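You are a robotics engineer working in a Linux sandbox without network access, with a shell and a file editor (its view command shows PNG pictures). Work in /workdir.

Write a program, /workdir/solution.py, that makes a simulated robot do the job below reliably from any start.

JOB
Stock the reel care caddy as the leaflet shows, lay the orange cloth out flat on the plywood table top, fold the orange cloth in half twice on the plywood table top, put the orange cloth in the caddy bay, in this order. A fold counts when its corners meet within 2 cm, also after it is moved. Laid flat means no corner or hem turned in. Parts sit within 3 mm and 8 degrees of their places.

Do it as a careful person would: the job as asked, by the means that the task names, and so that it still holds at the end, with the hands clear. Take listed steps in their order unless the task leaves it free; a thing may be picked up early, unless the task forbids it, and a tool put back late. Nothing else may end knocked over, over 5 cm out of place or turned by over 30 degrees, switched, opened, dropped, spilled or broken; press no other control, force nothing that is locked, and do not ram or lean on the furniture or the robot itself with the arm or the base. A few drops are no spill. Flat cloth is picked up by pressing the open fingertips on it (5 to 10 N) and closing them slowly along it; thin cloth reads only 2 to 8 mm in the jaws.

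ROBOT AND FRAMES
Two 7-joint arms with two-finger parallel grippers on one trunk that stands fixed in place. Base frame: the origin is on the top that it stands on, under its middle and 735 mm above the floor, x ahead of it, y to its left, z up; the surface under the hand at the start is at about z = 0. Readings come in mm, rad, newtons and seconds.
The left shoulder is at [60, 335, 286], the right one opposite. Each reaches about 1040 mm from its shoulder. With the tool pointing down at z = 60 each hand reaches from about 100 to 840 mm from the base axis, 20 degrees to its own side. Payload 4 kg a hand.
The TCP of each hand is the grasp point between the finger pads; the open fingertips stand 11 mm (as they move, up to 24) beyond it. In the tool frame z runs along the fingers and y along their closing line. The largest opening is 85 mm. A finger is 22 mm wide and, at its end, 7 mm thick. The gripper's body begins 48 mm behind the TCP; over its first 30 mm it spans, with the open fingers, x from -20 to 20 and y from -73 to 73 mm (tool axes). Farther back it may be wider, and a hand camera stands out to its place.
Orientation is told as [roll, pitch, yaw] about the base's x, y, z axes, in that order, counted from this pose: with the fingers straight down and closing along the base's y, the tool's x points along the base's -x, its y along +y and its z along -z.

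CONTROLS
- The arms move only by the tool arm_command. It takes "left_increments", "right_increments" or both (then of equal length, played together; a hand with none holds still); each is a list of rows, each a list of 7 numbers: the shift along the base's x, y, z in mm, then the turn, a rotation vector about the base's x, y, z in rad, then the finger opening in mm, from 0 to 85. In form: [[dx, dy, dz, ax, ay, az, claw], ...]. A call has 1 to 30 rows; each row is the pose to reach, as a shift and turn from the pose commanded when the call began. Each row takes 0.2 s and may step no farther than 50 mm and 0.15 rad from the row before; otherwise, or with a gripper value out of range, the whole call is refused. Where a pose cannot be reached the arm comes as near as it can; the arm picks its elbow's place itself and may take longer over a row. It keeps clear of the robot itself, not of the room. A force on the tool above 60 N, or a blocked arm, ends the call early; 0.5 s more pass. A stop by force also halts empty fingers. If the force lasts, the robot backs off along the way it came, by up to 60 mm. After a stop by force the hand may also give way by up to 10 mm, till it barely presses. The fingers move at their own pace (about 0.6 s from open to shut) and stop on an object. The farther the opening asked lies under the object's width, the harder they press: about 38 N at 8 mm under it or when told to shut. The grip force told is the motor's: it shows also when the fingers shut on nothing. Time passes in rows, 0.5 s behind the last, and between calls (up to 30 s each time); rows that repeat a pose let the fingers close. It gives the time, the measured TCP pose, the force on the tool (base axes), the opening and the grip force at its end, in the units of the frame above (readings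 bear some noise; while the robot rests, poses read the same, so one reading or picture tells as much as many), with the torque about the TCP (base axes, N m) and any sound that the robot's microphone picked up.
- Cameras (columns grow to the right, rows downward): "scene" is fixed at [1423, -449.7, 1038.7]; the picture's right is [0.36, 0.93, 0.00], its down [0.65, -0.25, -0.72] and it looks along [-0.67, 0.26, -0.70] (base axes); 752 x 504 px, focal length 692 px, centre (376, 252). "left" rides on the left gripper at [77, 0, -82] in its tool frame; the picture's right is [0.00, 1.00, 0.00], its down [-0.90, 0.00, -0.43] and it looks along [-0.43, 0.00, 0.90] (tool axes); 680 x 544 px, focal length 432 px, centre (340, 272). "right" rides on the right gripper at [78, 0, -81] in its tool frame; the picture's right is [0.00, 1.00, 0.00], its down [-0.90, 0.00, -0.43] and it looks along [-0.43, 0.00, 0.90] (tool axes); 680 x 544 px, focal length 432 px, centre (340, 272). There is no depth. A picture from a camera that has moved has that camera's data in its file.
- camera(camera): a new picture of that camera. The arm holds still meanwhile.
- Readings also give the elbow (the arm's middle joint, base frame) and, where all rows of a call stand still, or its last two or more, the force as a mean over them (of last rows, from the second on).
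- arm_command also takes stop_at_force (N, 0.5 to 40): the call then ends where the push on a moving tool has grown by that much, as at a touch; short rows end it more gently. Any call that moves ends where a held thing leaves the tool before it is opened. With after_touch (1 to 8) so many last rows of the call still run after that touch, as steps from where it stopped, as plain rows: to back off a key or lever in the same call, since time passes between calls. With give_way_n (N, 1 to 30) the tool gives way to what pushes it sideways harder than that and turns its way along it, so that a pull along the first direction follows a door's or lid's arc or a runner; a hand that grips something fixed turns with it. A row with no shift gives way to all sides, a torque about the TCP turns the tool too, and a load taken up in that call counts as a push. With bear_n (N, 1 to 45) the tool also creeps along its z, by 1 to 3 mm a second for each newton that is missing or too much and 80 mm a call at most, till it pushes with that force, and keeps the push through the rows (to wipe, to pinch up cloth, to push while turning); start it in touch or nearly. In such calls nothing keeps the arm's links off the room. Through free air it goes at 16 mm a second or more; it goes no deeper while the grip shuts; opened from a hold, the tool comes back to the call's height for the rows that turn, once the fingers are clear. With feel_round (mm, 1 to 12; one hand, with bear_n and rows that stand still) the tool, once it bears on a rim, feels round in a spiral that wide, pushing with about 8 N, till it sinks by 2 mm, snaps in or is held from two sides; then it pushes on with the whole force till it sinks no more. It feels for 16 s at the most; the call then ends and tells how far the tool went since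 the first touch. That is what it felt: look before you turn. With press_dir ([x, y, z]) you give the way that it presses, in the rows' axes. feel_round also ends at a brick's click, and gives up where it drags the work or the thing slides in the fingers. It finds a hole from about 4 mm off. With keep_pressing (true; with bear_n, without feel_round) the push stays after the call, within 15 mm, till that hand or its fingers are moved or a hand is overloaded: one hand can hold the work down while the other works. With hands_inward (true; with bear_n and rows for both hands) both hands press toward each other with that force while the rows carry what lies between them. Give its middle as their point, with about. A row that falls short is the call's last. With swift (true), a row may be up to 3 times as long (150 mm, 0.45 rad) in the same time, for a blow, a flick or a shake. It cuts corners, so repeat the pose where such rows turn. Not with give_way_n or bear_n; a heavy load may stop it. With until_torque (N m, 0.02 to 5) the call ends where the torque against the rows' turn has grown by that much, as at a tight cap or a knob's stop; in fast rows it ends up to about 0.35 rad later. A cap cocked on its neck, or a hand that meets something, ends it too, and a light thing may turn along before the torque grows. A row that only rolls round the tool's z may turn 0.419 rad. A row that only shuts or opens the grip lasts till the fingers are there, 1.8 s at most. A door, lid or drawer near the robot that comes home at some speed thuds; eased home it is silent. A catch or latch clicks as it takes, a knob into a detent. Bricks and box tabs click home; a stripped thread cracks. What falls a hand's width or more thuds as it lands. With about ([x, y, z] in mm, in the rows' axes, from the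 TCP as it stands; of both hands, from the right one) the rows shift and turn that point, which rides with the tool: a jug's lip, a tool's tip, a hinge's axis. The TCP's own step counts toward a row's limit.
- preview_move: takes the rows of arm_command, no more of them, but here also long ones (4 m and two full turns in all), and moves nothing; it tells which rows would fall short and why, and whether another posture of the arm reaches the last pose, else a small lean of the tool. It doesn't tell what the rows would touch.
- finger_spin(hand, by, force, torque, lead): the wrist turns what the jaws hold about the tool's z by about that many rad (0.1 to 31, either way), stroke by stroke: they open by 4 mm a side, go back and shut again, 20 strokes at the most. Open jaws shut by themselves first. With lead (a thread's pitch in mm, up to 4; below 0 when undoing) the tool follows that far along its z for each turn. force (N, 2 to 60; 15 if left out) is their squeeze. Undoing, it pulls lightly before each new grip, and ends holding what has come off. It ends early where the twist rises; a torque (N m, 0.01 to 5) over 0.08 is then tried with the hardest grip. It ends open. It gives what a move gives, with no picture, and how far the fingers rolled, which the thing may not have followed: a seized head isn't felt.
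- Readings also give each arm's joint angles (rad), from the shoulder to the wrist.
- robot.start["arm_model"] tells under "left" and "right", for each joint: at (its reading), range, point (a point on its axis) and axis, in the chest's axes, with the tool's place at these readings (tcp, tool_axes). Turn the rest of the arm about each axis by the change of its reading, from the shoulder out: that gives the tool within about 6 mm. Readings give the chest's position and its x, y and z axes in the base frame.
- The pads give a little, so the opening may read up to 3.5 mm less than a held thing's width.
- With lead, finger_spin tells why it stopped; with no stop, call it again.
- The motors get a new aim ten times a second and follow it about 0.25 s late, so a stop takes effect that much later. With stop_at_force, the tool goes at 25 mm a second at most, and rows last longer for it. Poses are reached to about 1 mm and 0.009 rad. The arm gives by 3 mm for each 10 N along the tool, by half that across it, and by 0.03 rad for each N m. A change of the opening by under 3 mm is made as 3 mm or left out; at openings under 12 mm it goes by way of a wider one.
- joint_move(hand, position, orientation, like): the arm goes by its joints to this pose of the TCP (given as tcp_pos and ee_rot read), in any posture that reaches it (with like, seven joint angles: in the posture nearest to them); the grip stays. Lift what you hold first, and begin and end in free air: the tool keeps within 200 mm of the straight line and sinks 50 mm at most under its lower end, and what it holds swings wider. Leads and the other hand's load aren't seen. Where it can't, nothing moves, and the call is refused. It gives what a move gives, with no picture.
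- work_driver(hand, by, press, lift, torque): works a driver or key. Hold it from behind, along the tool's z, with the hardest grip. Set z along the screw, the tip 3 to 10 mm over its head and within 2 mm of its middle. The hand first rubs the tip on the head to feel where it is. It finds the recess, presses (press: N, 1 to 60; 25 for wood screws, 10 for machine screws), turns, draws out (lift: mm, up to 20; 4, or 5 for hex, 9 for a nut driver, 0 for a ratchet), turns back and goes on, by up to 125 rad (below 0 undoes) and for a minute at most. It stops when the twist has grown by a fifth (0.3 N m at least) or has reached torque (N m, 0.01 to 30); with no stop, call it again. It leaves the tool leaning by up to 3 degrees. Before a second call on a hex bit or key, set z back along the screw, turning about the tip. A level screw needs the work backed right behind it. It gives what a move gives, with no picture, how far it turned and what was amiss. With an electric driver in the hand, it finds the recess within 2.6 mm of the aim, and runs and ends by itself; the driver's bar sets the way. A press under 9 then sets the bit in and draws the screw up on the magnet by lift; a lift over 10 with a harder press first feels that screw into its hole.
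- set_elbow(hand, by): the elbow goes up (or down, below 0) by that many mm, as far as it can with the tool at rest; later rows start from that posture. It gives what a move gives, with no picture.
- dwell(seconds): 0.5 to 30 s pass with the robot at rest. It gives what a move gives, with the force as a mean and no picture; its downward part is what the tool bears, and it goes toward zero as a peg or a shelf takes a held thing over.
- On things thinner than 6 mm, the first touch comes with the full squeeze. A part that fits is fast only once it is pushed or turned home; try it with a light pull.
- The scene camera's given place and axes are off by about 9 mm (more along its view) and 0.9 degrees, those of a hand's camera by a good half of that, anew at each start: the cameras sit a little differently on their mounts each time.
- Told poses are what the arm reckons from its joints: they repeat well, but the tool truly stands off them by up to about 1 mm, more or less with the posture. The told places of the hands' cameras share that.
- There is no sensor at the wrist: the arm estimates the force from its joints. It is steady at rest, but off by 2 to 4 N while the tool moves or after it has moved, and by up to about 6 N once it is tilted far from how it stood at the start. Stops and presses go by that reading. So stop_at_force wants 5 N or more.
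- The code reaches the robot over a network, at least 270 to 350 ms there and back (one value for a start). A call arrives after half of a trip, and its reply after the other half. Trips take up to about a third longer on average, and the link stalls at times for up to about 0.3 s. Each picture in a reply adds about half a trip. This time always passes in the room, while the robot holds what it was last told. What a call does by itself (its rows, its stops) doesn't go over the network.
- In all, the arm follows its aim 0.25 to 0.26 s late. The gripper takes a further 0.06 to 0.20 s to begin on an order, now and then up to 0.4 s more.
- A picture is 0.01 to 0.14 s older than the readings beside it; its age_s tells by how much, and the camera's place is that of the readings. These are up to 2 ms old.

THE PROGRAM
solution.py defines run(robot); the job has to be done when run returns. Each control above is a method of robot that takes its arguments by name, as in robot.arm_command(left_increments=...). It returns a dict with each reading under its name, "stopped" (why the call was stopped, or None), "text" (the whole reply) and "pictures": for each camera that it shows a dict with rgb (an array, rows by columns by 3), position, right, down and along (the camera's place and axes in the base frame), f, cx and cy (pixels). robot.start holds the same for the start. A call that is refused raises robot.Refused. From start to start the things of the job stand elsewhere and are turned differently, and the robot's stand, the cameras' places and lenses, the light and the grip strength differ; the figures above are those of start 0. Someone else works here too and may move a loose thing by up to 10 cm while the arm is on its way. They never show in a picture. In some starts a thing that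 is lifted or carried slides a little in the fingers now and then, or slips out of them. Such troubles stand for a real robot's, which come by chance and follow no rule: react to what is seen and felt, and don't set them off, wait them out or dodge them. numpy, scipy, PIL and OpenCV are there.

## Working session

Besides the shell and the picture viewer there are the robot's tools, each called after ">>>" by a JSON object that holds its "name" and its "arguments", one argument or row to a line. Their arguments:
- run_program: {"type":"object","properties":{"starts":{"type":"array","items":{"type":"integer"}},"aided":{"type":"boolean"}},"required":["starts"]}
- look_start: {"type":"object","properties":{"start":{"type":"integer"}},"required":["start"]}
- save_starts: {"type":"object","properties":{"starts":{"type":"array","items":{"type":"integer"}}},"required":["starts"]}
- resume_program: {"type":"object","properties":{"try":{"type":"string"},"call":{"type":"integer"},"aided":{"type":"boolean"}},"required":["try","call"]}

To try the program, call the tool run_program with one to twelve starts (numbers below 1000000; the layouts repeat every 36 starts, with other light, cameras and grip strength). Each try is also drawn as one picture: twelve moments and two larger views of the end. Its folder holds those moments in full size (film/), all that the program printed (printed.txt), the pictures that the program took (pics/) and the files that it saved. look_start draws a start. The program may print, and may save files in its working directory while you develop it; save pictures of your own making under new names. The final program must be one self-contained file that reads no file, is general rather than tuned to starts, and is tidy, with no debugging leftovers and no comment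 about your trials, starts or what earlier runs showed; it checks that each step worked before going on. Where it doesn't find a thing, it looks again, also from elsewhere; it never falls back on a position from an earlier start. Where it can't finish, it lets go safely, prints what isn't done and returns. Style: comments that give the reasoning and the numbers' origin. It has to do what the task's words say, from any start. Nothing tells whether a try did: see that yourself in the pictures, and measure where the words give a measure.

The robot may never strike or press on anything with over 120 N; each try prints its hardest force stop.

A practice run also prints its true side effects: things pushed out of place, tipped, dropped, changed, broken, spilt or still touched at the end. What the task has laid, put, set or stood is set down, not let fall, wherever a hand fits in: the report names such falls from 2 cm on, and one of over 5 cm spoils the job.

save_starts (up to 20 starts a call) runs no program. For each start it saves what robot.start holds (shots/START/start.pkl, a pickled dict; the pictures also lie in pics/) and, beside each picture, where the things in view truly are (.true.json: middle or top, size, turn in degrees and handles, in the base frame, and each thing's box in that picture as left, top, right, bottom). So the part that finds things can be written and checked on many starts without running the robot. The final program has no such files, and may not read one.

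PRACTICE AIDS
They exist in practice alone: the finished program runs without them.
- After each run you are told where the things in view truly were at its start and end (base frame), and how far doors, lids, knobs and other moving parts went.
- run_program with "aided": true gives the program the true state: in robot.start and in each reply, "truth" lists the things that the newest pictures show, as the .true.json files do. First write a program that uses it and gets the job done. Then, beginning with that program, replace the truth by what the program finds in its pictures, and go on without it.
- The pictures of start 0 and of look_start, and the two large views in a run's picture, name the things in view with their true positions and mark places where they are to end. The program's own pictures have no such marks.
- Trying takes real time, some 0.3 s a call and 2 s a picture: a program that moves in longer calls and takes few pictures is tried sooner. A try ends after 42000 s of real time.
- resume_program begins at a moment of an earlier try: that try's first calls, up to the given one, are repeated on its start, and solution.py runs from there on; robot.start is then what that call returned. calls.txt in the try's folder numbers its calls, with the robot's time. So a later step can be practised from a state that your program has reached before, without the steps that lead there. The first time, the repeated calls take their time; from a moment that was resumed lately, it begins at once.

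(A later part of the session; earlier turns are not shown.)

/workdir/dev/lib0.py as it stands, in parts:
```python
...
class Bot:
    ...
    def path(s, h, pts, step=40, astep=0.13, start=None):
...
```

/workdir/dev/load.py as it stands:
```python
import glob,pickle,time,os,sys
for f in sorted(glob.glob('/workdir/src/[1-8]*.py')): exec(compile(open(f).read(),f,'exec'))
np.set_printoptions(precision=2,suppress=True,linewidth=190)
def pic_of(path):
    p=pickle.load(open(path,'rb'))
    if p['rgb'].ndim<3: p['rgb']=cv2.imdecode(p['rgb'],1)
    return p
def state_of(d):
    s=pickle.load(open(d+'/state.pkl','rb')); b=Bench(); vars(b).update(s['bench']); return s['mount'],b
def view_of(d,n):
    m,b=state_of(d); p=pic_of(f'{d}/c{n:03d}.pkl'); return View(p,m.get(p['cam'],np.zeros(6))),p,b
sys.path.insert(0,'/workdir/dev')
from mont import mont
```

```bash
cd /workdir; cat src/80_handling.py
```

```text
# ------------------------------------------------------------------ handling the cloth

class Handling:
    """The looks and moves that all work on the cloth is made of."""

    def __init__(self, rig, bench):
        self.rig, self.bench = rig, bench
        self.spot = None      # where the cloth was last seen or laid
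        self.held = None      # the lane that it was last laid in, while it still lies there

    def alone(self, hand, goal):
        """One hand goes to the goal, the other out of its way."""
        return travel_both(self.rig, self.bench, {hand: goal, other(hand): parking(other(hand))})

    def view_of(self, spot, height, short=0.2):
        """(hand, view) of the spot from that height, or from the next that is clear; or None."""
        hand = nearer_hand(spot)
        for height in range(height, 601, 40):
            pose = overlook(hand, spot, height, short)
            if pose is not None and self.bench.clearance(hand, pose) > 15 and self.alone(hand, pose):
                view = self.rig.look(hand)
                self.bench.find_edge(hand, view)
                return hand, view
        return None

    def look(self, height=560):
        """Look down on the cloth till a picture shows all of it; search the table if need be."""
        spots = [to_base(self.bench.frame(), (u, v, 0)) for u, v in
                 ((380, 0), (380, -250), (380, 250), (0, -250), (-380, 0))]
        for spot in [self.spot] * (self.spot is not None) + spots:
            outline = None
            for aim in ((height, 0.2), (600, 0.22), (600, 0.08)):
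                seen = self.view_of(spot, *aim)
                outline = seen and see_cloth(self.bench, *seen, spot) or outline
                if outline is None and aim[0] == 600:
                    break
                if outline is not None:
                    spot = self.spot = outline.centre
                    if outline.whole:
                        break
            if outline is not None:
                return outline
            height = 600
        raise Trouble("the cloth wasn't found")

    def curls(self, quad):
        """How far each corner's tip curls up, by two close views 60 mm apart."""
        rig, curls = self.rig, np.zeros(4)
        for k, corner in enumerate(quad):
            inward = unit(quad.mean(0) - corner)
            seen = self.view_of(corner + 20 * inward, 240, 0.1)
            if seen:
                hand, first = seen
                here = rig.pose(hand)
                beside = [changed(here, by=at(axes_of(here)[:, 1], 0) * aside) for aside in (-60, 60)]
                rig.go(hand, max(beside, key=lambda pose: self.bench.clearance(hand, pose)))
                curls[k] = curl_of(first, rig.look(hand), corner, inward)
        return curls

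    def holding(self, hand):
        return self.rig.opening[hand] == 0 and self.rig.width(hand) > 1.1

    def mind_the_leaflet(self):
        """Before a hand goes lower: an elbow that has strayed aside would come down on it."""
        for hand in filter(self.bench.behind_the_rack, HANDS):
            self.rig.raise_elbow(hand)

    def touch_down(self, poses):
        """Bring the fingertips to 5 mm over these poses; False if they can't get there."""
        hover = {hand: reaching(hand, changed(pose, by=120 * UP)) for hand, pose in poses.items()}
        if not travel_both(self.rig, self.bench, {hand: hover.get(hand, parking(hand)) for hand in HANDS}):
            return False
        for up, step in ((22, 45), (5, 8)):
            self.mind_the_leaflet()
            self.rig.move({hand: [changed(pose, by=up * UP)] for hand, pose in poses.items()}, step)
        return True

    def bear(self, changes, force, steps):
        """Press the fingertips on the table while each hand goes to its (opening, shift)."""
        ways = {}
        for hand, (opening, shift) in changes.items():
            here = self.rig.pose(hand)
            ways[hand] = [here] * 7    # the push takes over a second to build up
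            for share in np.minimum(np.arange(1, steps + 3) / steps, 1):
                pose = changed(here, opening=here[6] + (opening - here[6]) * share, by=shift * share)
                ways[hand].append(changed(pose, by=UP * (tip_drop(pose) - tip_drop(here))))
        self.rig.move(ways, bear_n=force, press_dir=[0, 0, -1])

    def pinch(self, poses, kind=Hold):
        """Press the open fingertips on the cloth and close them slowly; gives the hold or None."""
        rig = self.rig
        if not self.touch_down(poses):
            return None
        # The cloth between two hands can't stretch: the inner fingertips stay where they are.
        self.bear({hand: (0, way * PINCH / 2) for hand, way in toward_each_other(poses).items()}, 8, 5)
        hold = kind({hand: rig.pose(hand) for hand in poses})
        rig.move({hand: [changed(rig.pose(hand), by=12 * UP)] for hand in poses})
        if all(map(self.holding, poses)):
            return hold
        self.smooth_out(poses)
        return None

    def withdraw(self, hands, opening, away=np.zeros(3)):
        rig = self.rig
        rig.move({hand: [changed(rig.pose(hand), opening=opening)] * 2
                  + [reaching(hand, changed(rig.pose(hand), opening=opening, by=by))
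                     for by in (away + 15 * UP, away + 100 * UP)] for hand in hands}, 25)

    def smooth_out(self, hands):
        """Undo the pinches: the fingertips press on the cloth as they open, and pull it flat."""
        rig, opening = self.rig, PINCH + 8
        rig.move({hand: [changed(rig.pose(hand), by=-8 * UP)] for hand in hands}, 8)
        ways = toward_each_other({hand: rig.pose(hand) for hand in hands})
        self.bear({hand: (opening, -way * opening / 2) for hand, way in ways.items()}, 5, 6)
        self.withdraw(hands, opening)

    def follow(self, ways, step):
        """Carry the cloth along each hand's poses; False if an arm has met something. Where the cloth
        slips out of a hand the call ends too; then go on, so that the other still lays it down."""
        hand, first = next(iter(ways)), 0
        for _ in range(3):
            stopped = self.rig.move({hand: way[first:] for hand, way in ways.items()}, step)
            if "left the tool" not in (stopped or ""):
                return not stopped
            spans = [dist(pose[:3], self.rig.pose(hand)[:3]) for pose in ways[hand][first:]]
            first += min(np.argmin(spans) + 1, len(spans) - 1)
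        return True

    def carry(self, hold, places, step=22.0):
        """The same for the hold and these places."""
        stations = [hold.poses(*place) for place in places]
        hold.middle, hold.heading, _ = places[-1]
        return self.follow({hand: [poses[hand] for poses in stations] for hand in hold.hands}, step)

    def lower(self, hold, places):
        """The same for laying the hanging cloth down."""
        self.rig.wait(0.5)   # till it hangs still
        for place in places:
            self.mind_the_leaflet()
            if not self.carry(hold, [place], 18):
                return False
        return True

    def stroke(self, first, last, pull):
        """Pass the shut fingertips from one point to the other. Unless pull is None, they then
        press on the cloth there and shift by that much."""
        rig, options = self.rig, []
        for hand, turned, far, tilt in itertools.product(HANDS, (0, -1, 1), np.arange(0, 1, 0.1), (0, 0.3)):
            lean = outward(hand, last) * far + unit(at(last - first, 0)) * tilt
            poses = [touching(p, heading(outward(hand, last)) + turned, lean, 0) for p in (first, last)]
            if all(workable(self.bench, {hand: changed(pose, by=UP * up)})
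                   for pose in poses for up in (-4, 35)):
                options.append((far + tilt + 0.1 * abs(turned), hand, poses))
        for _, hand, poses in cheapest(options, 1):
            if self.alone(hand, changed(poses[0], by=35 * UP)):
                rig.go(hand, *poses, step=12)
                if pull is not None:
                    self.bear({hand: (0, pull)}, 5, 1)
                rig.go(hand, changed(rig.pose(hand), by=40 * UP))

    def slide(self, jobs):
        """Slide the cloth for the best of these (cost, quad, target), with two fingertips pressed
        on it; gives that target and the angle turned, or None."""
        rig, plan = self.rig, slide_plan(self.bench, jobs)
        if plan is None or not self.touch_down({plan[0]: plan[1][0]}):
            return None
        hand, poses, target = plan
        for first in range(0, len(poses) - 1, 12):   # so many fit in one call
            here = rig.pose(hand)
            way = [changed(pose, by=UP * (here[2] - poses[first][2])) for pose in poses[first + 1:][:12]]
            rig.go(hand, *[here] * 5, *way, step=30, bear_n=5, press_dir=[0, 0, -1])
        rig.go(hand, *(reaching(hand, changed(rig.pose(hand), by=up * UP)) for up in (25, 70)))
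        self.spot, self.held = target.mean(0), None
        return target, poses[-1][3] - poses[0][3]
```

```bash
cd /workdir; cat src/85_fold.py src/90_run.py
```

```text
# ------------------------------------------------------- folding and stowing the cloth

GAUGED = 18.0           # the pads reach this far into the loose corner, along both its hems


def well_folded(outline, length, most):
    """Whether the outline is true to that much. Layers that lie apart make it larger than the
    folded cloth, or askew; a pleat that hides a corner dents it. A good fold is 2 mm over size,
    since its layers stand off the table."""
    return (np.abs(outline.excess(length, SIDE / 2) - [2, 2, 2, 2, 0]).max() < most
            and outline.inside(border_of(outline.quad(), 50)).min() > 2 - most)


class Folding(Spreading):
    """Folds the flat cloth twice and lays it in the bay."""

    def __init__(self, rig, bench):
        super().__init__(rig, bench)
        self.loose = None     # from the folded cloth's middle toward its loose corners
        self.end = None       # the same toward the end that the second fold lays on top
        self.refusals = 0     # how often it lay flat, but not so that a fold was likely to hold
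        for u in (200, 0, 400, -200):
            if bench.edge is None:
                self.view_of(to_base(bench.frame(), (u, -300, 0)), 440)
        if bench.edge is None:
            raise Trouble("the table's edge wasn't found")
        self.places = edge_places(bench, SIDE, (0, folding_over))

        def next_slide(lane, end):
            quad = hem_first(laid_quad(lane, FOLD), -end * toward(lane.heading))
            return least_cost(itertools.islice(free_slides(
                bench, [(cost, quad, place) for cost, place in self.places[::2]]), 1), 30)

        self.fold_lanes = Lanes(bench, FOLD, next_slide)

    def ready_to_fold(self, outline):
        """A plan for the first fold, after sliding the cloth in reach; or None, after spreading it anew.

        Corners keep their curl, however hard they are pressed. That does no harm in the second layer
        from below. The uppermost corner stands up by it, and the other two tuck in from 10 mm on.
        """
        quad, curls = outline.quad(), self.curls(outline.quad())
        risks = [[2.5 * max(top - 1, 0) + 1.5 * (max(under - 4, 0) + max(lowest - 4, 0))
                  for top, under, lowest in ((a, b, d), (b, a, c))]
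                 for a, b, c, d in (np.roll(curls, k) for k in range(4))]
        terms = risks, self.held.trail if self.held else np.zeros(3), 9 + 3 * self.refusals
        for _ in range(3):
            plan = fold_plan(self.bench, self.fold_lanes, quad, *terms)
            if plan:
                return plan
            places = fold_places(self.bench, self.fold_lanes, quad, *terms)
            if not self.slide([(cost, *hems) for cost, place in places
                               for hems in zip(each_hem(quad), each_hem(place))]):
                break
            outline = self.look()
            quad = hem_first(outline.quad(), axis_of(quad))
            if not outline.is_flat():
                break
        self.refusals += 1
        self.spread(self.look(), np.min(risks) > terms[2])   # if no hem will do, curls are turned down
        return None

    def first_fold(self, outline):
        """Lift the cloth by its middle line, so that its halves hang face to face, and lay it
        down so. Gives the outline of the folded cloth, or None."""
        plan = self.ready_to_fold(outline)
        hold = plan and self.pinch(plan[0], RidgeHold)
        if not hold:
            return None
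        if self.refusals < 2 and not all(1.75 < self.rig.width(hand) < 2.8 for hand in HANDS):
            self.refusals += 1   # more or less than two layers: it would hang with a pleat
            self.smooth_out(HANDS)
            return None
        _, lane, way, self.end = plan
        # A corner that curls the wrong way may be tucked under at first; the drag bends it back.
        for rise in (way[:-4], way[-2:-6:-1]):
            self.carry(hold, rise, 25)
            if not self.lower(hold, way[-4:]):
                break
        self.withdraw(HANDS, 14, -32 * lane.trail)
        self.spot, self.held = laid_quad(lane, FOLD).mean(0), lane
        self.loose, self.doubled, self.refusals = lane.trail, True, self.refusals // 2
        outline = self.look(400)
        return outline if well_folded(outline, SIDE, 13) else None

    def shift(self, jobs):
        """Slide the folded cloth for one of these jobs; gives its quad then, or None."""
        # Where no hand can turn it all the way, it is first drawn nearer.
        slid = self.slide(jobs) or self.slide([(cost, quad, quad + (target - quad).mean(0) / 2)
                                               for cost, quad, target in jobs])
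        if slid is None:
            return None
        self.loose = turn(slid[1]) @ self.loose
        return hem_first(self.look(360).quad(), axis_of(slid[0]))

    def to_the_edge(self, quad, places, jut, clamps):
        """Slide the cloth to one of these places, where the quad's first hem juts over the table's
        edge. Gives its quad then and a plan for each clamp (aside, then) on that hem."""
        bench, length, taper, aim = self.bench, length_of(quad), taper_of(quad), jut
        for attempt in range(6):
            quad = self.shift([(cost, quad, target) for cost, target in at_the_edge(bench, places, aim)])
            if quad is None:
                break
            if attempt < 2 and length > 200 and abs(taper_of(quad) - taper) > 14:
                # A strip that is turned far buckles on one side; a pull at its far end draws it out.
                far = np.roll(quad, 2, 0)
                drawn = self.shift([(0, far, far + 70 * axis_of(quad))])
                quad = quad if drawn is None else np.roll(drawn, 2, 0)
                continue
            axis = axis_of(quad)
            quad[:2] -= axis * max(length - length_of(quad) - 3, 0)   # what hangs down doesn't show
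            juts = bench.overhang(quad[:2])
            if abs(juts.mean() - jut) < 3 and np.ptp(juts) < 15 and axis @ bench.edge[1] > np.cos(0.14):
                plans = [clamp_plan(bench, quad, *clamp) for clamp in clamps]
                if all(plans):
                    return quad, plans
            # A short slide is partly lost in the arm's give.
            aim = jut + np.clip(jut - juts.mean(), -3, 3)
        return None, None

    def loose_side(self, quad):
        """1 if the loose corners are at the right end of the quad's first hem, else -1."""
        return np.sign((quad[1] - quad[0]) @ self.loose)

    def take_hem(self, plan, thinnest, thickest=np.inf):
        """Close the pads on the hem and, if it reads that thick, lay it as planned; True then.
        The jaws read 2.4 on two layers, 3.1 on three and 4.0 on four."""
        rig, (_, hand, take, lay, leave) = self.rig, plan
        if not self.alone(hand, take[0]):
            return False
        rig.go(hand, *take[1:-1])
        if rig.go(hand, take[-1], stop_at_force=10):   # the reckoned force jumps at times
            rig.go(hand, take[-1], stop_at_force=10)
        rig.go(hand, *(changed(rig.pose(hand), opening=opening) for opening in (34, 20, 0, 0)))
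        right = thinnest < rig.width(hand) < thickest
        if right and lay:
            self.follow({hand: lay[:-5]}, 18)
            rig.wait(0.5)   # till it hangs still
            self.follow({hand: lay[-5:]}, 13)
            rig.go(hand, *leave, step=10)
        else:
            rig.go(hand, take[-1], *take[::-1], step=25)
        return right

    def second_fold(self, outline):
        """Lay one end of the strip on the other. Gives the outline of the folded cloth, or None."""
        quad = hem_first(outline.quad(), -self.end)
        # The loose corners stray least if the hand is a little nearer to them.
        clamps = [(13 * self.loose_side(quad), folding_over)]
        for jut in (JUT, JUT + 4):   # a layer that the pads miss lies farther back
            quad, plans = self.to_the_edge(quad, self.places, jut, clamps)
            if not plans:
                break
            if self.take_hem(plans[0], 1.8):
                self.spot = self.spot + self.bench.edge[1] * SIDE / 4
                outline = self.look(320)
                return outline if well_folded(outline, SIDE / 2, 18) else None
            quad = hem_first(self.look(360).quad(), axis_of(quad))
        return None

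    def stow(self, outline):
        """Carry the cloth by the side where all four layers end, and lay it in the bay. No picture
        shows the inner corners: they meet if the pads find just four layers at the loose corner."""
        bench, quad = self.bench, hem_first(outline.quad(), -self.loose)
        self.loose = self.loose + bench.edge[1]
        seen = self.view_of(to_base(bench.frame(), (0, 40, 0)), 360)
        if seen:
            bench.follow_caddy(*seen, 0.24)   # the containers hide much of the rack now
        side = self.loose_side(quad)
        clamps = [(side * (SIDE / 4 + 11 - GAUGED), gauging), (side * 13, into_bay)]
        _, plans = self.to_the_edge(quad, edge_places(bench, SIDE / 2, *clamps), GAUGED + 1.5, clamps)
        if not (plans and self.take_hem(plans[0], 3.65, 4.65) and self.take_hem(plans[1], 3.55)):
            return False
        self.spot = to_base(bench.frame(), at(BAY_MIDDLE, 0))
        outline = self.look(320)
        local = from_base(bench.frame(), outline.border)[:, :2] - BAY_MIDDLE
        return (np.abs(local) < BAY_HALF + 6).all() and well_folded(outline, SIDE / 2, 19)

# ----------------------------------------------------------------------------- the job

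STEPS = ["stocking the caddy", "laying the cloth flat", "its first fold", "its second fold",
         "putting it in the bay"]


def put_cloth_away(rig, bench, steps):
    """Spread, fold and stow the cloth; a step that fails its check is begun again from flat."""
    bench.map_room()
    cloth = Folding(rig, bench)
    while True:
        steps[:] = STEPS[1:]
        done = cloth.flatten()
        for step in (cloth.first_fold, cloth.second_fold, cloth.stow):
            del steps[0]
            done = step(done)
            if not done:
                break
        else:
            steps.clear()
            return


def let_go_safely(rig):
    """Lower whatever is still held till it rests, and open the fingers."""
    for hand in HANDS:
        pose = rig.pose(hand)
        if rig.read[hand + "_grip_force"] > 8 and rig.width(hand) > 1.1:
            rig.feel_down(hand, changed(pose, z=tip_drop(pose) + 4), 6)
            rig.go(hand, changed(rig.pose(hand), opening=min(rig.width(hand) + 20, WIDE)))


def run(robot):
    rig, steps = Rig(robot), list(STEPS)
    try:
        bench = survey(rig)
        Stocking(rig, bench).stock()
        put_cloth_away(rig, bench, steps)
        travel_both(rig, bench, {hand: parking(hand) for hand in HANDS})
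    except Exception as trouble:   # whatever it was, the hands must end empty and clear
        print(f"Not done: {', '.join(steps)} ({trouble})")
        let_go_safely(rig)
        unwind_both(rig)
```

```bash
cd /workdir; cat src/70_outline.py; cat src/75_plan.py
```

```text
# -------------------------------------------------------------------- seeing the cloth

SIDE = 310.0            # the cloth's side, measured as it lies flat

# A point of the outline: the way into the cloth there, and how much it is like a true corner.
Corner = namedtuple("Corner", "point inward score")


def crossing(a, b):
    """Where two level lines, each (point, direction, ...), meet."""
    return a[0] + a[1] * np.cross(b[0] - a[0], b[1])[2] / (np.cross(a[1], b[1])[2] + 1e-9)


def border_of(quad, count):
    return np.concatenate([np.linspace(a, b, count, endpoint=False)
                           for a, b in zip(quad, np.roll(quad, -1, 0))])


class Outline:
    """The cloth as it lies, seen from above at one cell a millimetre."""

    def __init__(self, cells, mask, whole):
        self.origin, self.whole, self.area = cells[0, 0], whole, float(mask.sum())
        self.centre = cells[mask].mean(0)
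        self.depth = distance_transform_edt(mask) - distance_transform_edt(~mask)
        border = cv2.findContours(mask.astype(np.uint8), cv2.RETR_EXTERNAL,
                                  cv2.CHAIN_APPROX_NONE)[0][0][::-1, 0]
        border = gaussian_filter1d(cells[border[:, 1], border[:, 0]], 1.5, axis=0, mode="wrap")
        length = np.cumsum(np.linalg.norm(border - np.roll(border, 1, 0), axis=1))
        steps = np.arange(length[0], length[-1], 1.0)
        # Counterclockwise, a point each millimetre.
        self.border = np.column_stack([np.interp(steps, length, c) for c in border.T])

    def inside(self, points):
        """How far the points lie inside the outline."""
        index = (points - self.origin)[..., 1::-1]
        return map_coordinates(self.depth, index.reshape(-1, 2).T, order=1,
                               mode="nearest").reshape(index.shape[:-1])

    def corners(self):
        """The outline's tips. A true corner is sharp and square, between straight hems; or it
        ends a narrow point of bunched cloth, while a fold makes a wide one."""
        border, found = self.border, []
        before, after = (unit(s * (np.roll(border, -s * 22, 0) - border)) for s in (-1, 1))
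        bend = np.arctan2(np.cross(before, after)[:, 2], (before * after).sum(1))
        for i in np.flatnonzero((bend > 0.45) & (bend == maximum_filter1d(bend, 45, mode="wrap"))):
            a, b = (fit_line(border.take(i + s * np.arange(5, 38), 0, mode="wrap")) for s in (-1, 1))
            misfit = [np.arcsin(a[1] @ b[1]) / 0.3, max(a[2], b[2]) / 1.5,
                      dist(crossing(a, b), border[i]) / 8]
            arms = unit(border.take([i - 70, i + 70], 0, mode="wrap") - border[i])
            spread = np.arctan2(np.cross(arms[1], arms[0])[2], arms[0] @ arms[1]) % (2 * np.pi)
            found.append(Corner(border[i], unit(a[1] + b[1]),
                                1 / (1 + np.square(misfit).sum()) - 0.35 * (spread - np.pi / 2)))
        return found

    def quad(self):
        """The four-cornered figure that fits the outline, counterclockwise."""
        box = cv2.boxPoints(cv2.minAreaRect(self.border[:, :2].astype(np.float32)))
        quad = np.array([at(p, self.origin[2]) for p in box])
        for _ in range(2):
            lines = []
            for a, b in zip(quad, np.roll(quad, -1, 0)):
                marks = np.linspace(a, b, 50)[4:-4]
                nearest = np.linalg.norm(marks[:, None] - self.border, axis=2).argmin(1)
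                lines.append(fit_line(self.border[nearest]))
            quad = np.array([crossing(lines[k - 1], lines[k]) for k in range(4)])
        return quad

    def hems_lie_out(self):
        """Whether the outline is a square of the cloth's size, apart from its corners."""
        quad = self.quad()
        sides = np.linalg.norm(quad - np.roll(quad, -1, 0), axis=1)
        hems = border_of(quad, 10).reshape(4, 10, 3)[:, 2:-1]
        return (np.abs(sides - SIDE).max() < 15 and abs(dist(*quad[::2]) - dist(*quad[1::2])) < 45
                and self.inside(hems).min() > -10)

    def turned_in(self):
        """(point, inward, shortfall) of the corners that are turned in.

        A corner that merely curls up is still pointed. The smallest one that can be turned in has
        legs of 20 mm: it falls 14 mm short, and is 28 mm wide where it ends.
        """
        quad, faults = self.quad(), []
        for corner in quad:
            inward = unit(quad.mean(0) - corner)
            cells = to_base([*corner[:2], heading(inward)], grid((35, 0), (50, 30), 1, 0))
            widths = (self.inside(cells) > 0).sum(0)
            first = (widths[:-4] > 0).argmax()
            if first - 15 > 12 or widths[first + 4] > 22:
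                faults.append((corner, inward, first - 15))
        return faults

    def is_flat(self):
        return self.whole and self.hems_lie_out() and not self.turned_in()

    def excess(self, long, short):
        """By how much the outline is longer, wider and more askew than a rectangle of that size."""
        quad = self.quad()
        sides = np.linalg.norm(quad - np.roll(quad, -1, 0), axis=1)
        sides = np.roll(sides, int(sides[::2].sum() < sides[1::2].sum()))
        return np.append(sides - [long, short] * 2, (dist(quad[0], quad[2]) - dist(quad[1], quad[3])) / 2)


def box_corners(low, high):
    return np.array(list(itertools.product(*zip(low, high))), float)


def see_cloth(bench, hand, view, centre, least=0.08):
    """The largest patch on the table that is much redder than the plywood, or None."""
    cells = grid(centre, (400, 400), 1.0, min(floor_under(bench.frame(), at(centre, 0)), BAY_Z) + 2)
    pixels = view.project(cells)

    def behind(box):
        covered = np.zeros(view.grey.shape, np.float32)
        hull = view.project(to_base(bench.caddy[hand], box_corners(box[0] - 2, box[1] + 2)))
        cv2.fillConvexPoly(covered, cv2.convexHull(hull.clip(-9999, 9999).astype(np.int32)), 1.0)
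        return view.sample(covered, pixels) > 0.5

    room, seen, caddy = bench.room_at(cells), view.sees(pixels), behind(WALLS)
    table = seen & (room > 10) & ~caddy
    if table.sum() < 2.5 * least * SIDE ** 2:
        return None
    tones = view.sample(view.tones(bench.white[hand]), pixels)
    red, yellow, _ = np.moveaxis(tones - np.percentile(tones[table], 25, axis=0), -1, 0)
    near = room > -30
    if bench.edge is not None:   # the map may have notches there
        near |= np.abs(bench.overhang(cells) + 30) < 60
    # The cloth is 0.33 redder than the plywood; its border is half way up. The caddy's wood is
    # as red, but only 0.15 yellower where the cloth is 0.45.
    mask = ((red > 0.18) & seen & ~behind(RACK)
            & np.where(caddy, cv2.GaussianBlur(yellow, (0, 0), 1.5) > 0.32, near))
    mask = cv2.morphologyEx(mask.astype(np.uint8), cv2.MORPH_OPEN, np.ones((3, 3), np.uint8))
    labels = cv2.connectedComponents(mask, connectivity=4)[1]
    mask = binary_fill_holes(labels == np.bincount(labels[(mask > 0) & ((room > 0) | caddy)],
                                                   minlength=2).argmax())
    if not least < mask.sum() / SIDE ** 2 < 1.5:
        return None
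    rim = cv2.dilate(mask.astype(np.uint8), np.ones((5, 5), np.uint8)) > 0
    whole = seen[rim].all() and not (rim[[0, -1]].any() or rim[:, [0, -1]].any())
    return Outline(cells, mask, whole)


def curl_of(first, second, corner, inward):
    """How far the corner's tip stands over the cloth behind it, from two views side by side.
    Each lies at the level where its edges and its weave match in both."""
    pixels = first.project(to_base([*corner[:2], heading(inward)], grid((25, 0), (55, 25), 1, 2)))
    red = cv2.GaussianBlur(first.sample(first.tones(np.zeros(3)), pixels)[..., 0], (0, 0), 1)
    cloth = red > (np.percentile(red[:, :25], 25) + np.median(red[:, -25:])) / 2
    column = (cloth.sum(0) > 2).argmax()
    row = cloth[:, column] @ np.arange(len(cloth)) // max(cloth[:, column].sum(), 1)
    levels, matches = np.arange(-8, 35, 0.5), []
    a = first.sample(first.slopes[0], pixels)
    for z in levels:
        b = second.sample(second.slopes[0], second.project(first.on_level(pixels, z)))
        ab, aa, bb = (cv2.GaussianBlur(product.sum(2), (0, 0), 3) for product in (a * b, a * a, b * b))
        match = ab / np.sqrt(aa * bb + 1e-12)
        matches.append((match[row, column], match[:, -25:].mean()))
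    return np.subtract(*levels[np.argmax(matches, 0)])


# ------------------------------------------------------- planning to hang and lay the cloth

PINCH = 40.0            # opening of a pinch; it takes half of that up into the jaws
PINCH_INSET = 31.0      # from a corner along its hem: nearer, the outer finger curls the corner under

# One way to hang the cloth from two pinches and lay it down: the span between them, how far
# behind them it comes to lie, its length then, how far the fingers point toward it, and the
# pinches' path (behind and over their last place). Down a slope the hem trails from its first
# touch, about 35 mm behind its last place, and the drag pulls it straight.
Drape = namedtuple("Drape", "span behind length nod path")
SPREAD = Drape(200.0, 295.0, SIDE, 0.0, ((370, 323), (170, 146), (55, 45), (15, 18), (0, 14)))
FOLD = Drape(278.0, 143.0, SIDE / 2, 0.75, ((195, 175), (180, 150), (140, 115), (45, 38), (0, 12)))

# Where the held line comes to rest: its middle, its heading, and the way the cloth trails.
Lane = namedtuple("Lane", "middle heading trail")
Spot = namedtuple("Spot", "cost point closing")


def fingertip(pose):
    """The spot that the shut fingers pinch: of leaning ones it is toward their lower edge."""
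    x, _, z = axes_of(pose).T
    return pose[:3] + 24 * z - 8 * np.clip(x[2] / 0.15, -1, 1) * x


def tips_at(point, facing, lean, opening=0.0):
    pose = pose_at(point, facing, lean, opening)
    return changed(pose, by=point - fingertip(pose))


def touching(point, facing, lean, opening):
    """The pose whose fingertips just touch one layer of cloth there."""
    pose = tips_at(point, facing, lean, opening)
    return changed(pose, z=point[2] + 1 + tip_drop(pose))


def camera_height(pose):
    return pose[2] + axes_of(pose)[2] @ CAMERA


def toward_each_other(poses):
    """For each hand, the part along its jaws of the way toward the other hand."""
    middle = np.mean([pose[:3] for pose in poses.values()], 0)
    jaws = {hand: at(axes_of(pose)[:, 1], 0) for hand, pose in poses.items()}
    return {hand: jaws[hand] * (jaws[hand] @ unit(at(middle - pose[:3], 0)))
            for hand, pose in poses.items()}


def workable(bench, poses, margin=8):
    return (all(can_take(hand, pose) and bench.clearance(hand, pose) > margin
                for hand, pose in poses.items()) and (len(poses) < 2 or gap_between(poses) > 6))


def cheapest(options, count=None):
    return sorted(options, key=lambda option: option[0])[:count]


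def least_cost(options, most):
    return min([most, *(option[0] for option in options)])


def pinch_poses(bench, hand, spots):
    """(cost, pose) of pinches there. Both fingertips must touch, so they lean only sideways."""
    options = []
    for (cost, point, closing), side in itertools.product(spots, (-1, 1)):
        facing = closing + side * np.pi / 2
        tips = point + np.outer([-1, 0, 1], toward(closing)) * (PINCH / 2 + 14)
        floors = floor_under(bench.frame(), tips)
        if (twist(hand, pose_at(point, facing)) < TWIST and dist(point[:2], SHOULDER[hand][:2]) < 940
                and floors.max() == floors.min() < RACK_Z and bench.overhang(tips).max() < -3):
            for lean in np.radians(np.arange(-42, 43, 7)):
                pose = touching(at(point, floors[0]), facing, toward(facing) * lean, PINCH)
                # Bench.clearance takes the bay as filled to the brim.
                if workable(bench, {hand: changed(pose, by=UP * RACK_Z * (floors[0] > 0))}, 4):
                    options.append((cost + 3 * lean ** 2 + 0.03 * twist(hand, pose) ** 2, pose))
    return cheapest(options)


def pinch_pairs(bench, ends, count):
    """The cheapest (cost, poses by hand) for a hand at one of the spots of each end."""
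    pairs = []
    for order in (ends, ends[::-1]):
        left, right = (pinch_poses(bench, *job)[:16] for job in zip(HANDS, order))
        pairs += [(a[0] + b[0], dict(zip(HANDS, (a[1], b[1])))) for a in left for b in right]

    def apart(poses):   # also when they have shut, and each has come nearer by that
        return min(gap_between(poses), 6 + gap_between(
            {hand: changed(poses[hand], by=way * PINCH / 2)
             for hand, way in toward_each_other(poses).items()})) > 12

    return list(itertools.islice((pair for pair in cheapest(pairs) if apart(pair[1])), count))


def corner_spots(outline, corner, partner, offset):
    """Pinches that far from the tip along its hem, with both fingertips on the cloth."""
    hem = max((turn(side * np.pi / 4) @ corner.inward for side in (-1, 1)),
              key=lambda hem: hem @ (partner - corner.point))
    wanted = corner.point + hem * offset
    points, spots = grid(wanted, (45, 45), 3, 0).reshape(-1, 3), []
    for turned in np.radians(np.arange(-90, 90, 22.5)):
        closing = heading(hem) + turned
        pads = np.array([toward(closing) * s * (PINCH / 2 + 5) + toward(closing + np.pi / 2) * t
                         for s in (-1, 0, 1) for t in (-10, 10)])
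        good = points[(outline.inside(points[:, None] + pads) > 2).all(1)]
        if len(good):
            away = np.linalg.norm(good - wanted, axis=1)
            # A ridge along the hem would leave the hem creased under; one across it doesn't.
            # That matters the more, the nearer the cloth is to flat.
            spots.append(Spot(away.min() / 30 + (1 + 8 * (outline.area / SIDE ** 2) ** 2) * abs(turned),
                              good[away.argmin()], closing))
    return spots


def hem_pinches(bench, quad):
    """Pinch pairs at the ends of the quad's first hem; 13 mm inside it, the whole width of the
    fingertips is on the cloth."""
    along = unit(at(quad[1] - quad[0], 0))
    return pinch_pairs(bench, [
        [Spot(0, at(corner, 0) + way * PINCH_INSET + np.cross(UP, along) * 13, heading(along))]
        for corner, way in ((quad[0], along), (quad[1], -along))], 1)


def middle_pinches(bench, quad):
    """Pinch pairs that raise a ridge along the line half way from the quad's first hem."""
    ends = at(quad[0] + quad[3], 0) / 2, at(quad[1] + quad[2], 0) / 2
    along = unit(ends[1] - ends[0])
    # A pinch that is turned a little can lean toward its shoulder, and so reaches farther.
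    return pinch_pairs(bench, [
        [Spot(20 * turned ** 2, end + way * (SIDE - FOLD.span) / 2, heading(along) + np.pi / 2 + turned)
         for turned in np.radians([0, -6, 6, -12, 12])] for end, way in zip(ends, (along, -along))], 2)


def each_hem(quad):
    return [np.roll(quad, k, 0) for k in range(4)]


def laid_quad(lane, drape):
    """The corners as the cloth lies then, counterclockwise."""
    hem = lane.middle + lane.trail * (drape.behind - drape.length)
    return rectangle(hem, lane.trail, drape.length, SIDE)


def rectangle(hem, axis, length, width):
    """The corners, counterclockwise, beginning with the two of the hem whose middle is given."""
    return to_base([*hem[:2], heading(axis)],
                   [[s * length, t * width / 2, 0] for s, t in ((0, 1), (0, -1), (1, -1), (1, 1))])


def to_the_left(lane):
    """1 if the cloth trails to the left of the held line, else -1."""
    return np.cross(toward(lane.heading), lane.trail)[2]


class Hold:
    """The hands on the cloth as one frame. Its places are (middle of the pinches, heading of
    their line, nod of the fingers to the left of it). The hands lean as little as they can."""

    def __init__(self, poses):
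        self.hands = list(poses)
        tips = np.array([fingertip(pose) for pose in poses.values()])
        self.middle, self.span = at(tips.mean(0), 0), dist(tips[0, :2], tips[-1, :2])
        self.heading = heading(tips[-1] - tips[0]) if self.span else poses[self.hands[0]][3]
        self.grips = {hand: (axes_of(pose), pose[3]) for hand, pose in poses.items()}
        self.first_heading = self.heading

    def hand_at(self, hand, point, angle, nod, lean):
        """The pose with that nod, leaning by that much more away from its shoulder."""
        return tips_at(point, self.grips[hand][1] + angle - self.first_heading,
                       toward(angle + np.pi / 2) * nod + outward(hand, point) * lean)

    def reaching(self, hand, *place):
        """That pose with the least lean that keeps the wrist in reach."""
        lean = 0.0
        while True:
            pose = self.hand_at(hand, *place, lean)
            beyond = dist(wrist_of(pose), SHOULDER[hand]) - LONGEST + 4
            if beyond <= 0 or lean > 1.3:
                return pose
            lean += beyond / WRIST_BACK + 0.03   # it takes at least the first part

    def poses(self, middle, angle, nod):
        # Hands that are in each other's way nod apart. If one leaned along the line toward the
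        # other, it would turn its corner of the cloth under.
        options = []
        for apart in np.arange(0, 0.9, 0.08):
            poses = {}
            for hand, side in zip(self.hands, (-1, 1)):
                point = middle + toward(angle) * side * self.span / 2
                own = np.sign(np.cross(toward(angle), outward(hand, point))[2])
                poses[hand] = self.reaching(hand, point, angle, nod + own * apart)
            gap = gap_between(poses) if len(poses) > 1 else np.inf
            if gap > 12:
                return poses
            options.append((10 * apart - gap, poses))
        return cheapest(options)[0][1]

    def turning(self, lane):
        """The matrix that turns the cloth from where it was pinched into that lane."""
        return turn(lane.heading - self.first_heading)

    def lead(self, lane):
        """How far the fingers swing ahead on their way down the lane."""
        return 0.0

    def awkwardness(self, lane, drape):
        """What speaks against the hands' poses at the lane's end."""
        return 0.0

    def laying(self, lane, drape):
        """The places down the lane."""
        last, lead = self.heading + wrap(lane.heading - self.heading), self.lead(lane)
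        return [(lane.middle + lane.trail * back + UP * up, last,
                 (drape.nod - lead * (1 - back / drape.path[0][0])) * to_the_left(lane))
                for back, up in drape.path]

    def way_to(self, bench, lane, drape):
        """The places from the pinches up, over and down the lane; or None."""
        down = self.laying(lane, drape)
        top, last, nod = down[0]
        over = [(self.middle + (top - self.middle) * t, self.heading + (last - self.heading) * t, nod * t)
                for t in np.linspace(0, 1, 7)]

        def brushes(places):
            return bench.over_tall_things(np.array([p + toward(angle) * SIDE * t for p, angle, _ in places
                                                    for t in np.linspace(-0.45, 0.45, 7)]))

        z = drape.path[0][1] + 15 + TALLEST * brushes(over[1:])
        way = ([(at(self.middle, up), self.heading, 0) for up in (40, z / 2)]
               + [(at(p, z), *angles) for p, *angles in over] + down)
        checks = [down[-1], *down[:3], *way[1:8:2], way[0], way[2], (at(lane.middle, 130), *down[0][1:])]
        return way if not brushes(down[:3]) and self.can_follow(bench, checks) else None

    def can_follow(self, bench, places, margin=4):
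        """Whether both arms can take these places, with cameras and forearms off the table."""
        return all(workable(bench, poses, margin)
                   and all(camera_height(pose) > 35 and wrist_of(pose)[2] > 140 for pose in poses.values())
                   for poses in (self.poses(*place) for place in places))


class HemHold(Hold):
    """A hold near the ends of a hem. Each pinch is a short ridge across the hem. If its outer end
    comes down first, the corner beside it is dragged under; so that end is to land raised."""

    RAISED = 0.25

    def __init__(self, poses, centre):
        super().__init__(poses)
        # 1 if the cloth lies well to the left of the line, -1 if to the right.
        self.side = np.clip(np.cross(toward(self.heading), centre - self.middle)[2] / 80, -1, 1)

    def turns_over(self, lane):
        """1 if the cloth gets its other face up in that lane, -1 if not, between if unsure."""
        return -self.side * to_the_left(lane)

    def ridges(self, lane):
        """By hand, in its tool's axes: the way along its ridge that leads down the lane."""
        ahead = -lane.trail @ self.turning(lane)
        return {hand: R.T @ toward(facing) * np.sign(toward(facing) @ ahead)
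                for hand, (R, facing) in self.grips.items()}

    def lead(self, lane):
        # Beyond 0.8 rad a camera on the hand's lower side would meet the table.
        pinched = max(np.arcsin(ridge[2]) for ridge in self.ridges(lane).values())
        return np.clip(pinched + self.RAISED, 0, 0.8) * (self.turns_over(lane) < 0.5)

    def awkwardness(self, lane, drape):
        poses = self.poses(*self.laying(lane, drape)[-1])
        ups = {hand: axes_of(pose)[2] for hand, pose in poses.items()}
        low = [max(self.RAISED - ups[hand] @ ridge, 0) for hand, ridge in self.ridges(lane).items()]
        # Jaws that slant can't smooth the ridge out: only one fingertip touches.
        slant = sum(8 * y ** 2 + 30 * max(np.arccos(-z) - 0.85, 0) ** 2 for _, y, z in ups.values())
        return 16 * np.square(low).sum() * (self.turns_over(lane) < 0.5) + slant


class RidgeHold(Hold):
    """A hold on a ridge along the line: the hands only nod about it, so that it stays straight."""

    def hand_at(self, hand, point, angle, nod, lean):
        nod += lean * np.sign(np.cross(toward(angle), outward(hand, point))[2])
        R = cv2.Rodrigues(toward(angle) * nod)[0] @ turn(angle - self.first_heading) @ self.grips[hand][0]
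        pose = pose_of(point, R, 0.0)
        pose = tips_at(point, pose[3], pose[4:6])
        return changed(pose, z=max(pose[2], tip_drop(pose) + 3))


class Lanes:
    """The places where cloth can be laid in one way, best first. then(lane, purpose) is the cost
    of taking it up from there for the next step."""

    def __init__(self, bench, drape, then):
        self.bench, self.drape = bench, drape
        self.then = functools.cache(lambda k, purpose: then(self.all[k][1], purpose))
        middles = bench.cells[::4, ::4].reshape(-1, 3)
        middles, self.all = middles[bench.cloth_room(middles) > 25], []
        # From the left hand's pinch to the right hand's is the base's -y, give or take 105 degrees.
        for angle, side in itertools.product(np.radians(np.arange(-195, 16, 15)), (-1, 1)):
            trail = np.cross(UP, toward(angle)) * side
            cost = self.costs(middles, angle, trail)
            self.all += [(cost[k], Lane(middles[k], angle, trail))
                         for k in np.argsort(cost)[:16] if cost[k] < 15]
        self.all = cheapest(self.all)

    def costs(self, middles, angle, trail):
        """What speaks against the lanes with these middles: little room, or a long or short reach."""
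        bench, drape = self.bench, self.drape
        quad = laid_quad(Lane(np.zeros(3), angle, trail), drape)
        room, landing = (bench.cloth_room(middles[:, None] + border_of(quad, 5) + trail * back).min(1)
                         for back in (0, 35))
        cost = np.maximum(60 - np.minimum(room, landing + 15), 0) / 15
        cost += 100 * (room < 32) + 100 * (landing < 12)
        for hand, end in zip(HANDS, (-0.5, 0.5)):
            tips = middles + toward(angle) * end * drape.span
            # With the fingers plumb an arm reaches 720 mm; in the air it may lean for more.
            for back, easy in ((0, 700), (drape.path[0][0], 840)):
                wrists = tips + trail * (back - WRIST_BACK * np.sin(drape.nod))
                reach = np.hypot(*(wrists - SHOULDER[hand]).T[:2])
                cost += (np.maximum(np.maximum(reach - easy, 430 - reach), 0) / 150) ** 2
            cost += (np.hypot(*(middles + quad.mean(0) - SHOULDER[hand]).T[:2]) / 800) ** 4
            # The knuckles of a hand that nods are low, 85 mm behind the cloth.
            knuckles = from_base(bench.frame(), tips - trail * 85)
            cost += drape.nod * (np.maximum(40 - outside_box(knuckles, *WALLS), 0) / 10
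                                 + 100 * (knuckles[:, 1] > -40) * (np.abs(knuckles[:, 0]) < 400))
        return cost

    def best(self, hold, purpose, extra=lambda lane: 0, most=50.0):
        """(cost, lane, way) of the best one that these hands can follow; extra is a further cost."""
        best = most, None, None
        for cost, k in cheapest((cost + 0.25 * abs(wrap(lane.heading - hold.heading)) + extra(lane), k)
                                for k, (cost, lane) in enumerate(self.all)):
            if cost > best[0] - 0.3:
                break
            lane = self.all[k][1]
            cost += hold.awkwardness(lane, self.drape)
            way = cost < best[0] - 0.3 and hold.way_to(self.bench, lane, self.drape)
            if way and cost + self.then(k, purpose) < best[0]:
                best = cost + self.then(k, purpose), lane, way
        return best


def fold_plan(bench, lanes, quad, risks, trailed, most):
    """(poses, lane, way, end) to lift the flat cloth by its middle line and lay it doubled, or None.

    end is the way along the lane's line to the hem that the second fold is to lay on top. risks
    tells for each hem what speaks against that, if its first or its second corner lies uppermost
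    then; it may be as great as most. The half that goes under is best not the one that trailed
    in the last spread, since that hem is apt to tuck in.
    """
    best, options = (40.0, None), []
    for hem, pair in zip(each_hem(quad), risks):
        pinches = middle_pinches(bench, np.roll(hem, 1, 0)) if min(pair) <= most else []
        options += [(cost + min(pair), pair, hem, poses) for cost, poses in pinches]
    for cost, pair, hem, poses in cheapest(options):
        hold = RidgeHold(poses)
        end = -np.sign(axis_of(hem) @ toward(hold.heading))

        def tucking(lane):
            upper = lane.trail @ hold.turning(lane)   # toward the half that comes on top first
            risk = pair[int(upper @ (hem[1] - hem[0]) < 0)]
            return risk - min(pair) + 1.5 * (1 - upper @ trailed) if risk <= most else np.inf

        extra, lane, way = lanes.best(hold, end, tucking, best[0] - cost)
        if lane:
            best = cost + extra, (poses, lane, way, end * toward(lane.heading))
    return best[1]


def fold_places(bench, lanes, quad, risks, trailed, most):
    """(cost, quad) of nearby places from which the flat cloth can be folded, with some reach to spare."""
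    shifts, leans = grid((0, 0), (240, 240), 6, 0).reshape(-1, 3), np.radians(np.arange(-42, 43, 7))
    middles, places = at(quad.mean(0), 0) + shifts, []
    for turned in np.radians(np.arange(-30, 31, 7.5)):
        shape = (quad - quad.mean(0)) @ turn(turned).T
        room = bench.cloth_room(middles[:, None] + border_of(shape, 8)).min(1)
        for along in (axis_of(each_hem(shape)[k]) for k in range(4) if np.min(risks[k % 2::2]) <= most):
            wrists = (WRIST_BACK + 24) * (np.outer(np.cos(leans), UP) + np.outer(np.sin(leans), along))
            cost = (np.linalg.norm(shifts, axis=1) / 150 + 4 * abs(turned)
                    + np.maximum(25 - room, 0) / 10 + 100 * (room < 10))
            for hand, end in zip(HANDS, (-0.5, 0.5)):
                spare = LONGEST - np.linalg.norm(
                    middles[:, None] + along * end * FOLD.span + wrists - SHOULDER[hand], axis=2)
                cost += (2 * leans ** 2 + np.maximum(20 - spare, 0) / 8 + 100 * (spare < 4)).min(1)
            places += [(cost.min(), middles[cost.argmin()] + shape)] * bool(cost.min() < 6)
    return list(itertools.islice((place for place in cheapest(places, 6)
                                  if fold_plan(bench, lanes, place[1], risks, trailed, most)), 2))
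```

```bash
cd /workdir; cat dev/tl.py; cat dev/rp.py; ls dev runs | head -150
```

```text
exec(open('/workdir/dev/rp.py').read())
def timeline(d):
    P,m,b=rebuild(d); out=[]
    # stocking ends with the last low picture
    first=max(k for k,p in enumerate(P) if p['t']<700 and 150<json.load(open(p['f'][:-4]+'.json'))['position'][2]<230 and abs(from_base(b.frame(),json.load(open(p['f'][:-4]+'.json'))['position'])[0])<200 and json.load(open(p['f'][:-4]+'.json'))['position'][2]<225)+1
    k=first
    while k<len(P):
        p=P[k]; v=View(raw(p),m[p['cam']]); z=v.told[0][2]; k+=1
        c=v.on_level(np.array([340,190.]),0)
        if z<300:
            out.append(dict(p,kind='curl',c=c)); continue
        b.find_edge(p['cam'],v)
        ol=see_cloth(b,p['cam'],v,c)
        if ol is None: out.append(dict(p,kind='none',c=c,z=z)); continue
        ol=see_cloth(b,p['cam'],v,ol.centre) or ol
        out.append(dict(p,kind='look',c=ol.centre,z=z,ol=ol))
    return out,m,b
if __name__=='__main__':
  for d in sys.argv[1:]:
    T,m,b=timeline(d); ims=[]; labs=[]; print(d); nc=0
    for e in T:
        if e['kind']=='curl': nc+=1; continue
        if nc: print('     curls',nc); nc=0
        v=View(raw(e),m[e['cam']]); im=top(v,e['c'],230)[::-1,:,::-1].copy(); s=''
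        if e['kind']=='look':
            ol=e['ol']; a=ol.area/SIDE**2
            if a>0.75: s='hems %d flat %d lack %.0f faults %s'%(ol.hems_lie_out(),ol.is_flat(),(dist(*ol.quad()[::2])-dist(*ol.quad()[1::2]))/2,[int(f[2]) for f in ol.turned_in()])
            elif 0.42<a<0.62: s='excess %s dent %.0f'%(ol.excess(SIDE,SIDE/2).round(),ol.inside(border_of(ol.quad(),50)).min())
            elif 0.22<a<0.32: s='excess %s dent %.0f'%(ol.excess(SIDE/2,SIDE/2).round(),ol.inside(border_of(ol.quad(),50)).min())
            print('  #%d t%d z%d a%.2f %s %s %s'%(e['n'],e['t'],e['z'],a,'' if ol.whole else 'PART',e['c'][:2].round(),s))
        else: print('  #%d t%d z%d none'%(e['n'],e['t'],e['z']))
        ims.append(im); labs.append('#%d t%d z%d'%(e['n'],e['t'],e['z']))
    mont(ims,8,230,'tmp/tl_%s.jpg'%d.split('start')[-1],labs)
"""offline replay of the pictures of a final-build run"""
exec(open('/workdir/dev/load.py').read())
import json
def pics_of(d):
    out=[]; calls=[l.split() for l in open(d+'/calls.txt')]; cams=[(int(c[0]),float(c[1])) for c in calls if c[3]=='camera']
    fs=[f for f in sorted(glob.glob(d+'/pics/*.png'),key=lambda f:int(f.split('/')[-1].split('_')[0])) if not f.split('/')[-1].startswith('000')]
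    assert len(fs)==len(cams),(len(fs),len(cams))
    return [dict(f=f,n=n,t=t,cam=f.split('_')[-1][:-4]) for f,(n,t) in zip(fs,cams)]
def raw(p):
    j=json.load(open(p['f'][:-4]+'.json')); j['rgb']=cv2.imread(p['f'])[:,:,::-1].copy(); return j
def rebuild(d):
    P=pics_of(d)
    if os.path.exists(d+'/state.pkl'): return (P,*state_of(d))
    it=iter(P)
    class R:
        mount={h:np.zeros(6) for h in HANDS}
        def look(s,h):
            p=next(it); assert p['cam']==h,(p,h); return View(raw(p),s.mount[h])
        def go(s,*a,**k): pass
        wait=go
    G=globals(); keep={k:G[k] for k in ('travel','park','unwind_both')}
    for k in keep: G[k]=lambda *a,**k:None
    r=R(); b=survey(r); G.update(keep)
    pickle.dump(dict(mount=r.mount,bench=vars(b)),open(d+'/state.pkl','wb'))
    return P,r.mount,b
def top(view,c,half=230,z=2,step=1):
    cells=grid(c,(half,half),step,z); px=view.project(cells).astype(np.float32)
    im=cv2.remap(view.rgb if hasattr(view,'rgb') else view.raw,px[...,0],px[...,1],cv2.INTER_LINEAR)
    return im
dev:
build.sh
cfeat.py
cg.py
chain.py
chain2.py
crop.py
cset.py
cshow.py
dry.py
dry2.py
dry3.py
e1.py
e2.py
e3.py
e4.py
ev2.py
evs.py
f1.py
f2.py
fl.py
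flats.py
g1.py
g2.py
g3.py
g4.py
g5.py
g6.py
g7.py
g8.py
h1.py
h2.py
h3.py
h4.py
h5.py
h6.py
h7.py
h8.py
hc.py
hook.py
k1.py
k2.py
l1.py
l2.py
l3.py
l4.py
l5.py
l6.py
l7.py
l8.py
l9.py
lab.py
labx.py
laby.py
lays.py
lf.py
lg.sh
lib0.py
load.py
looks.py
m1.py
maps.py
mkset.py
mock.py
mont.py
pz.py
q.py
raw.py
rect.py
res.sh
rp.py
seq.py
spreads.py
sub.py
sw.py
t1.py
t10.py
t11.py
t12.py
t13.py
t14.py
t15.py
t16.py
t17.py
t2.py
t20.py
t21.py
t22.py
t23.py
t24.py
t25.py
t26.py
t27.py
t28.py
t29.py
t3.py
t30.py
t31.py
t32.py
t33.py
t34.py
t35.py
t36.py
t37.py
t38.py
t39.py
t4.py
t40.py
t41.py
t42.py
t43.py
t44.py
t45.py
t46.py
t47.py
t5.py
t6.py
t7.py
t8.py
t9.py
tk.py
tk2.py
tl.py
tl.sh
unused.py
vis1.py
x1.py
x10.py
x11.py
x2.py
x3.py
x4.py
x5.py
x6.py
x7.py
x8.py
x9.py
zh.py

runs:
002_start1
004_start0
005_start0
005_start2
005_start29
005_start8
006_start10
006_start13
006_start17
006_start2
```

```bash
cd /workdir; python3 - <<'E'
import glob,os,collections
by=collections.defaultdict(list)
for d in sorted(glob.glob('runs/0[3-6]*_start*')):
    try:
        calls=[l.split() for l in open(d+'/calls.txt')]
    except Exception: continue
    fs=sorted(glob.glob(d+'/pics/*.png'),key=os.path.getmtime)
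    allf=[os.path.getmtime(f) for f in glob.glob(d+'/*')]
    by[d.split('/')[1][:3]].append((float(calls[-1][1]) if calls else 0, max(allf), min(allf), (os.path.getmtime(fs[-1])-os.path.getmtime(fs[0])) if fs else 0))
import time
for k,v in by.items():
    print(k,len(v),'robot max %.0f sum %.0f'%(max(x[0] for x in v),sum(x[0] for x in v)), time.strftime('%d %H:%M',time.gmtime(min(x[2] for x in v))),time.strftime('%H:%M',time.gmtime(max(x[1] for x in v))), 'pics span %.0f'%max(x[3] for x in v))
E
head -5 runs/061_start71/calls.txt; tail -3 runs/061_start71/calls.txt
```

```text
030 1 robot max 244 sum 244 01 00:00 11:03 pics span 0
031 1 robot max 323 sum 323 01 00:00 11:20 pics span 0
032 1 robot max 360 sum 360 01 00:00 11:59 pics span 0
033 12 robot max 526 sum 4880 01 00:00 14:14 pics span 0
034 1 robot max 181 sum 181 01 00:00 14:54 pics span 0
035 1 robot max 311 sum 311 01 00:00 15:12 pics span 0
036 1 robot max 310 sum 310 01 00:00 15:32 pics span 0
037 1 robot max 340 sum 340 01 00:00 16:01 pics span 0
038 1 robot max 324 sum 324 01 00:00 16:23 pics span 0
039 1 robot max 346 sum 346 01 00:00 17:00 pics span 0
040 1 robot max 320 sum 320 01 00:00 17:20 pics span 0
041 1 robot max 218 sum 218 01 00:00 17:44 pics span 0
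042 1 robot max 181 sum 181 01 00:00 17:53 pics span 0
043 1 robot max 270 sum 270 01 00:00 18:00 pics span 0
044 1 robot max 455 sum 455 01 00:00 18:25 pics span 0
045 1 robot max 600 sum 600 01 00:00 19:27 pics span 0
046 12 robot max 1119 sum 11900 01 00:00 21:20 pics span 0
047 1 robot max 239 sum 239 01 00:00 21:57 pics span 0
048 1 robot max 181 sum 181 01 00:00 22:16 pics span 0
049 1 robot max 181 sum 181 01 00:00 22:17 pics span 0
050 1 robot max 247 sum 247 01 00:00 22:28 pics span 0
051 12 robot max 1260 sum 11666 01 00:00 01:00 pics span 0
052 12 robot max 1455 sum 14580 01 00:00 03:52 pics span 0
053 12 robot max 1346 sum 11755 01 00:00 08:18 pics span 0
054 1 robot max 564 sum 564 01 00:00 09:52 pics span 0
055 1 robot max 712 sum 712 01 00:00 10:27 pics span 0
056 1 robot max 17 sum 17 01 00:00 10:31 pics span 0
057 1 robot max 17 sum 17 01 00:00 10:33 pics span 0
058 12 robot max 1180 sum 11806 01 00:00 12:18 pics span 0
059 1 robot max 614 sum 614 01 00:00 13:32 pics span 0
060 12 robot max 1070 sum 10626 01 00:00 15:32 pics span 0
061 12 robot max 1879 sum 16867 01 00:00 22:25 pics span 0
1 1.7 s arm_command
2 10.1 s joint_move
3 17.9 s joint_move
4 18.9 s joint_move
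5 22.3 s arm_command
633 1670.7 s joint_move
634 1675.7 s joint_move
635 1676.7 s joint_move
```

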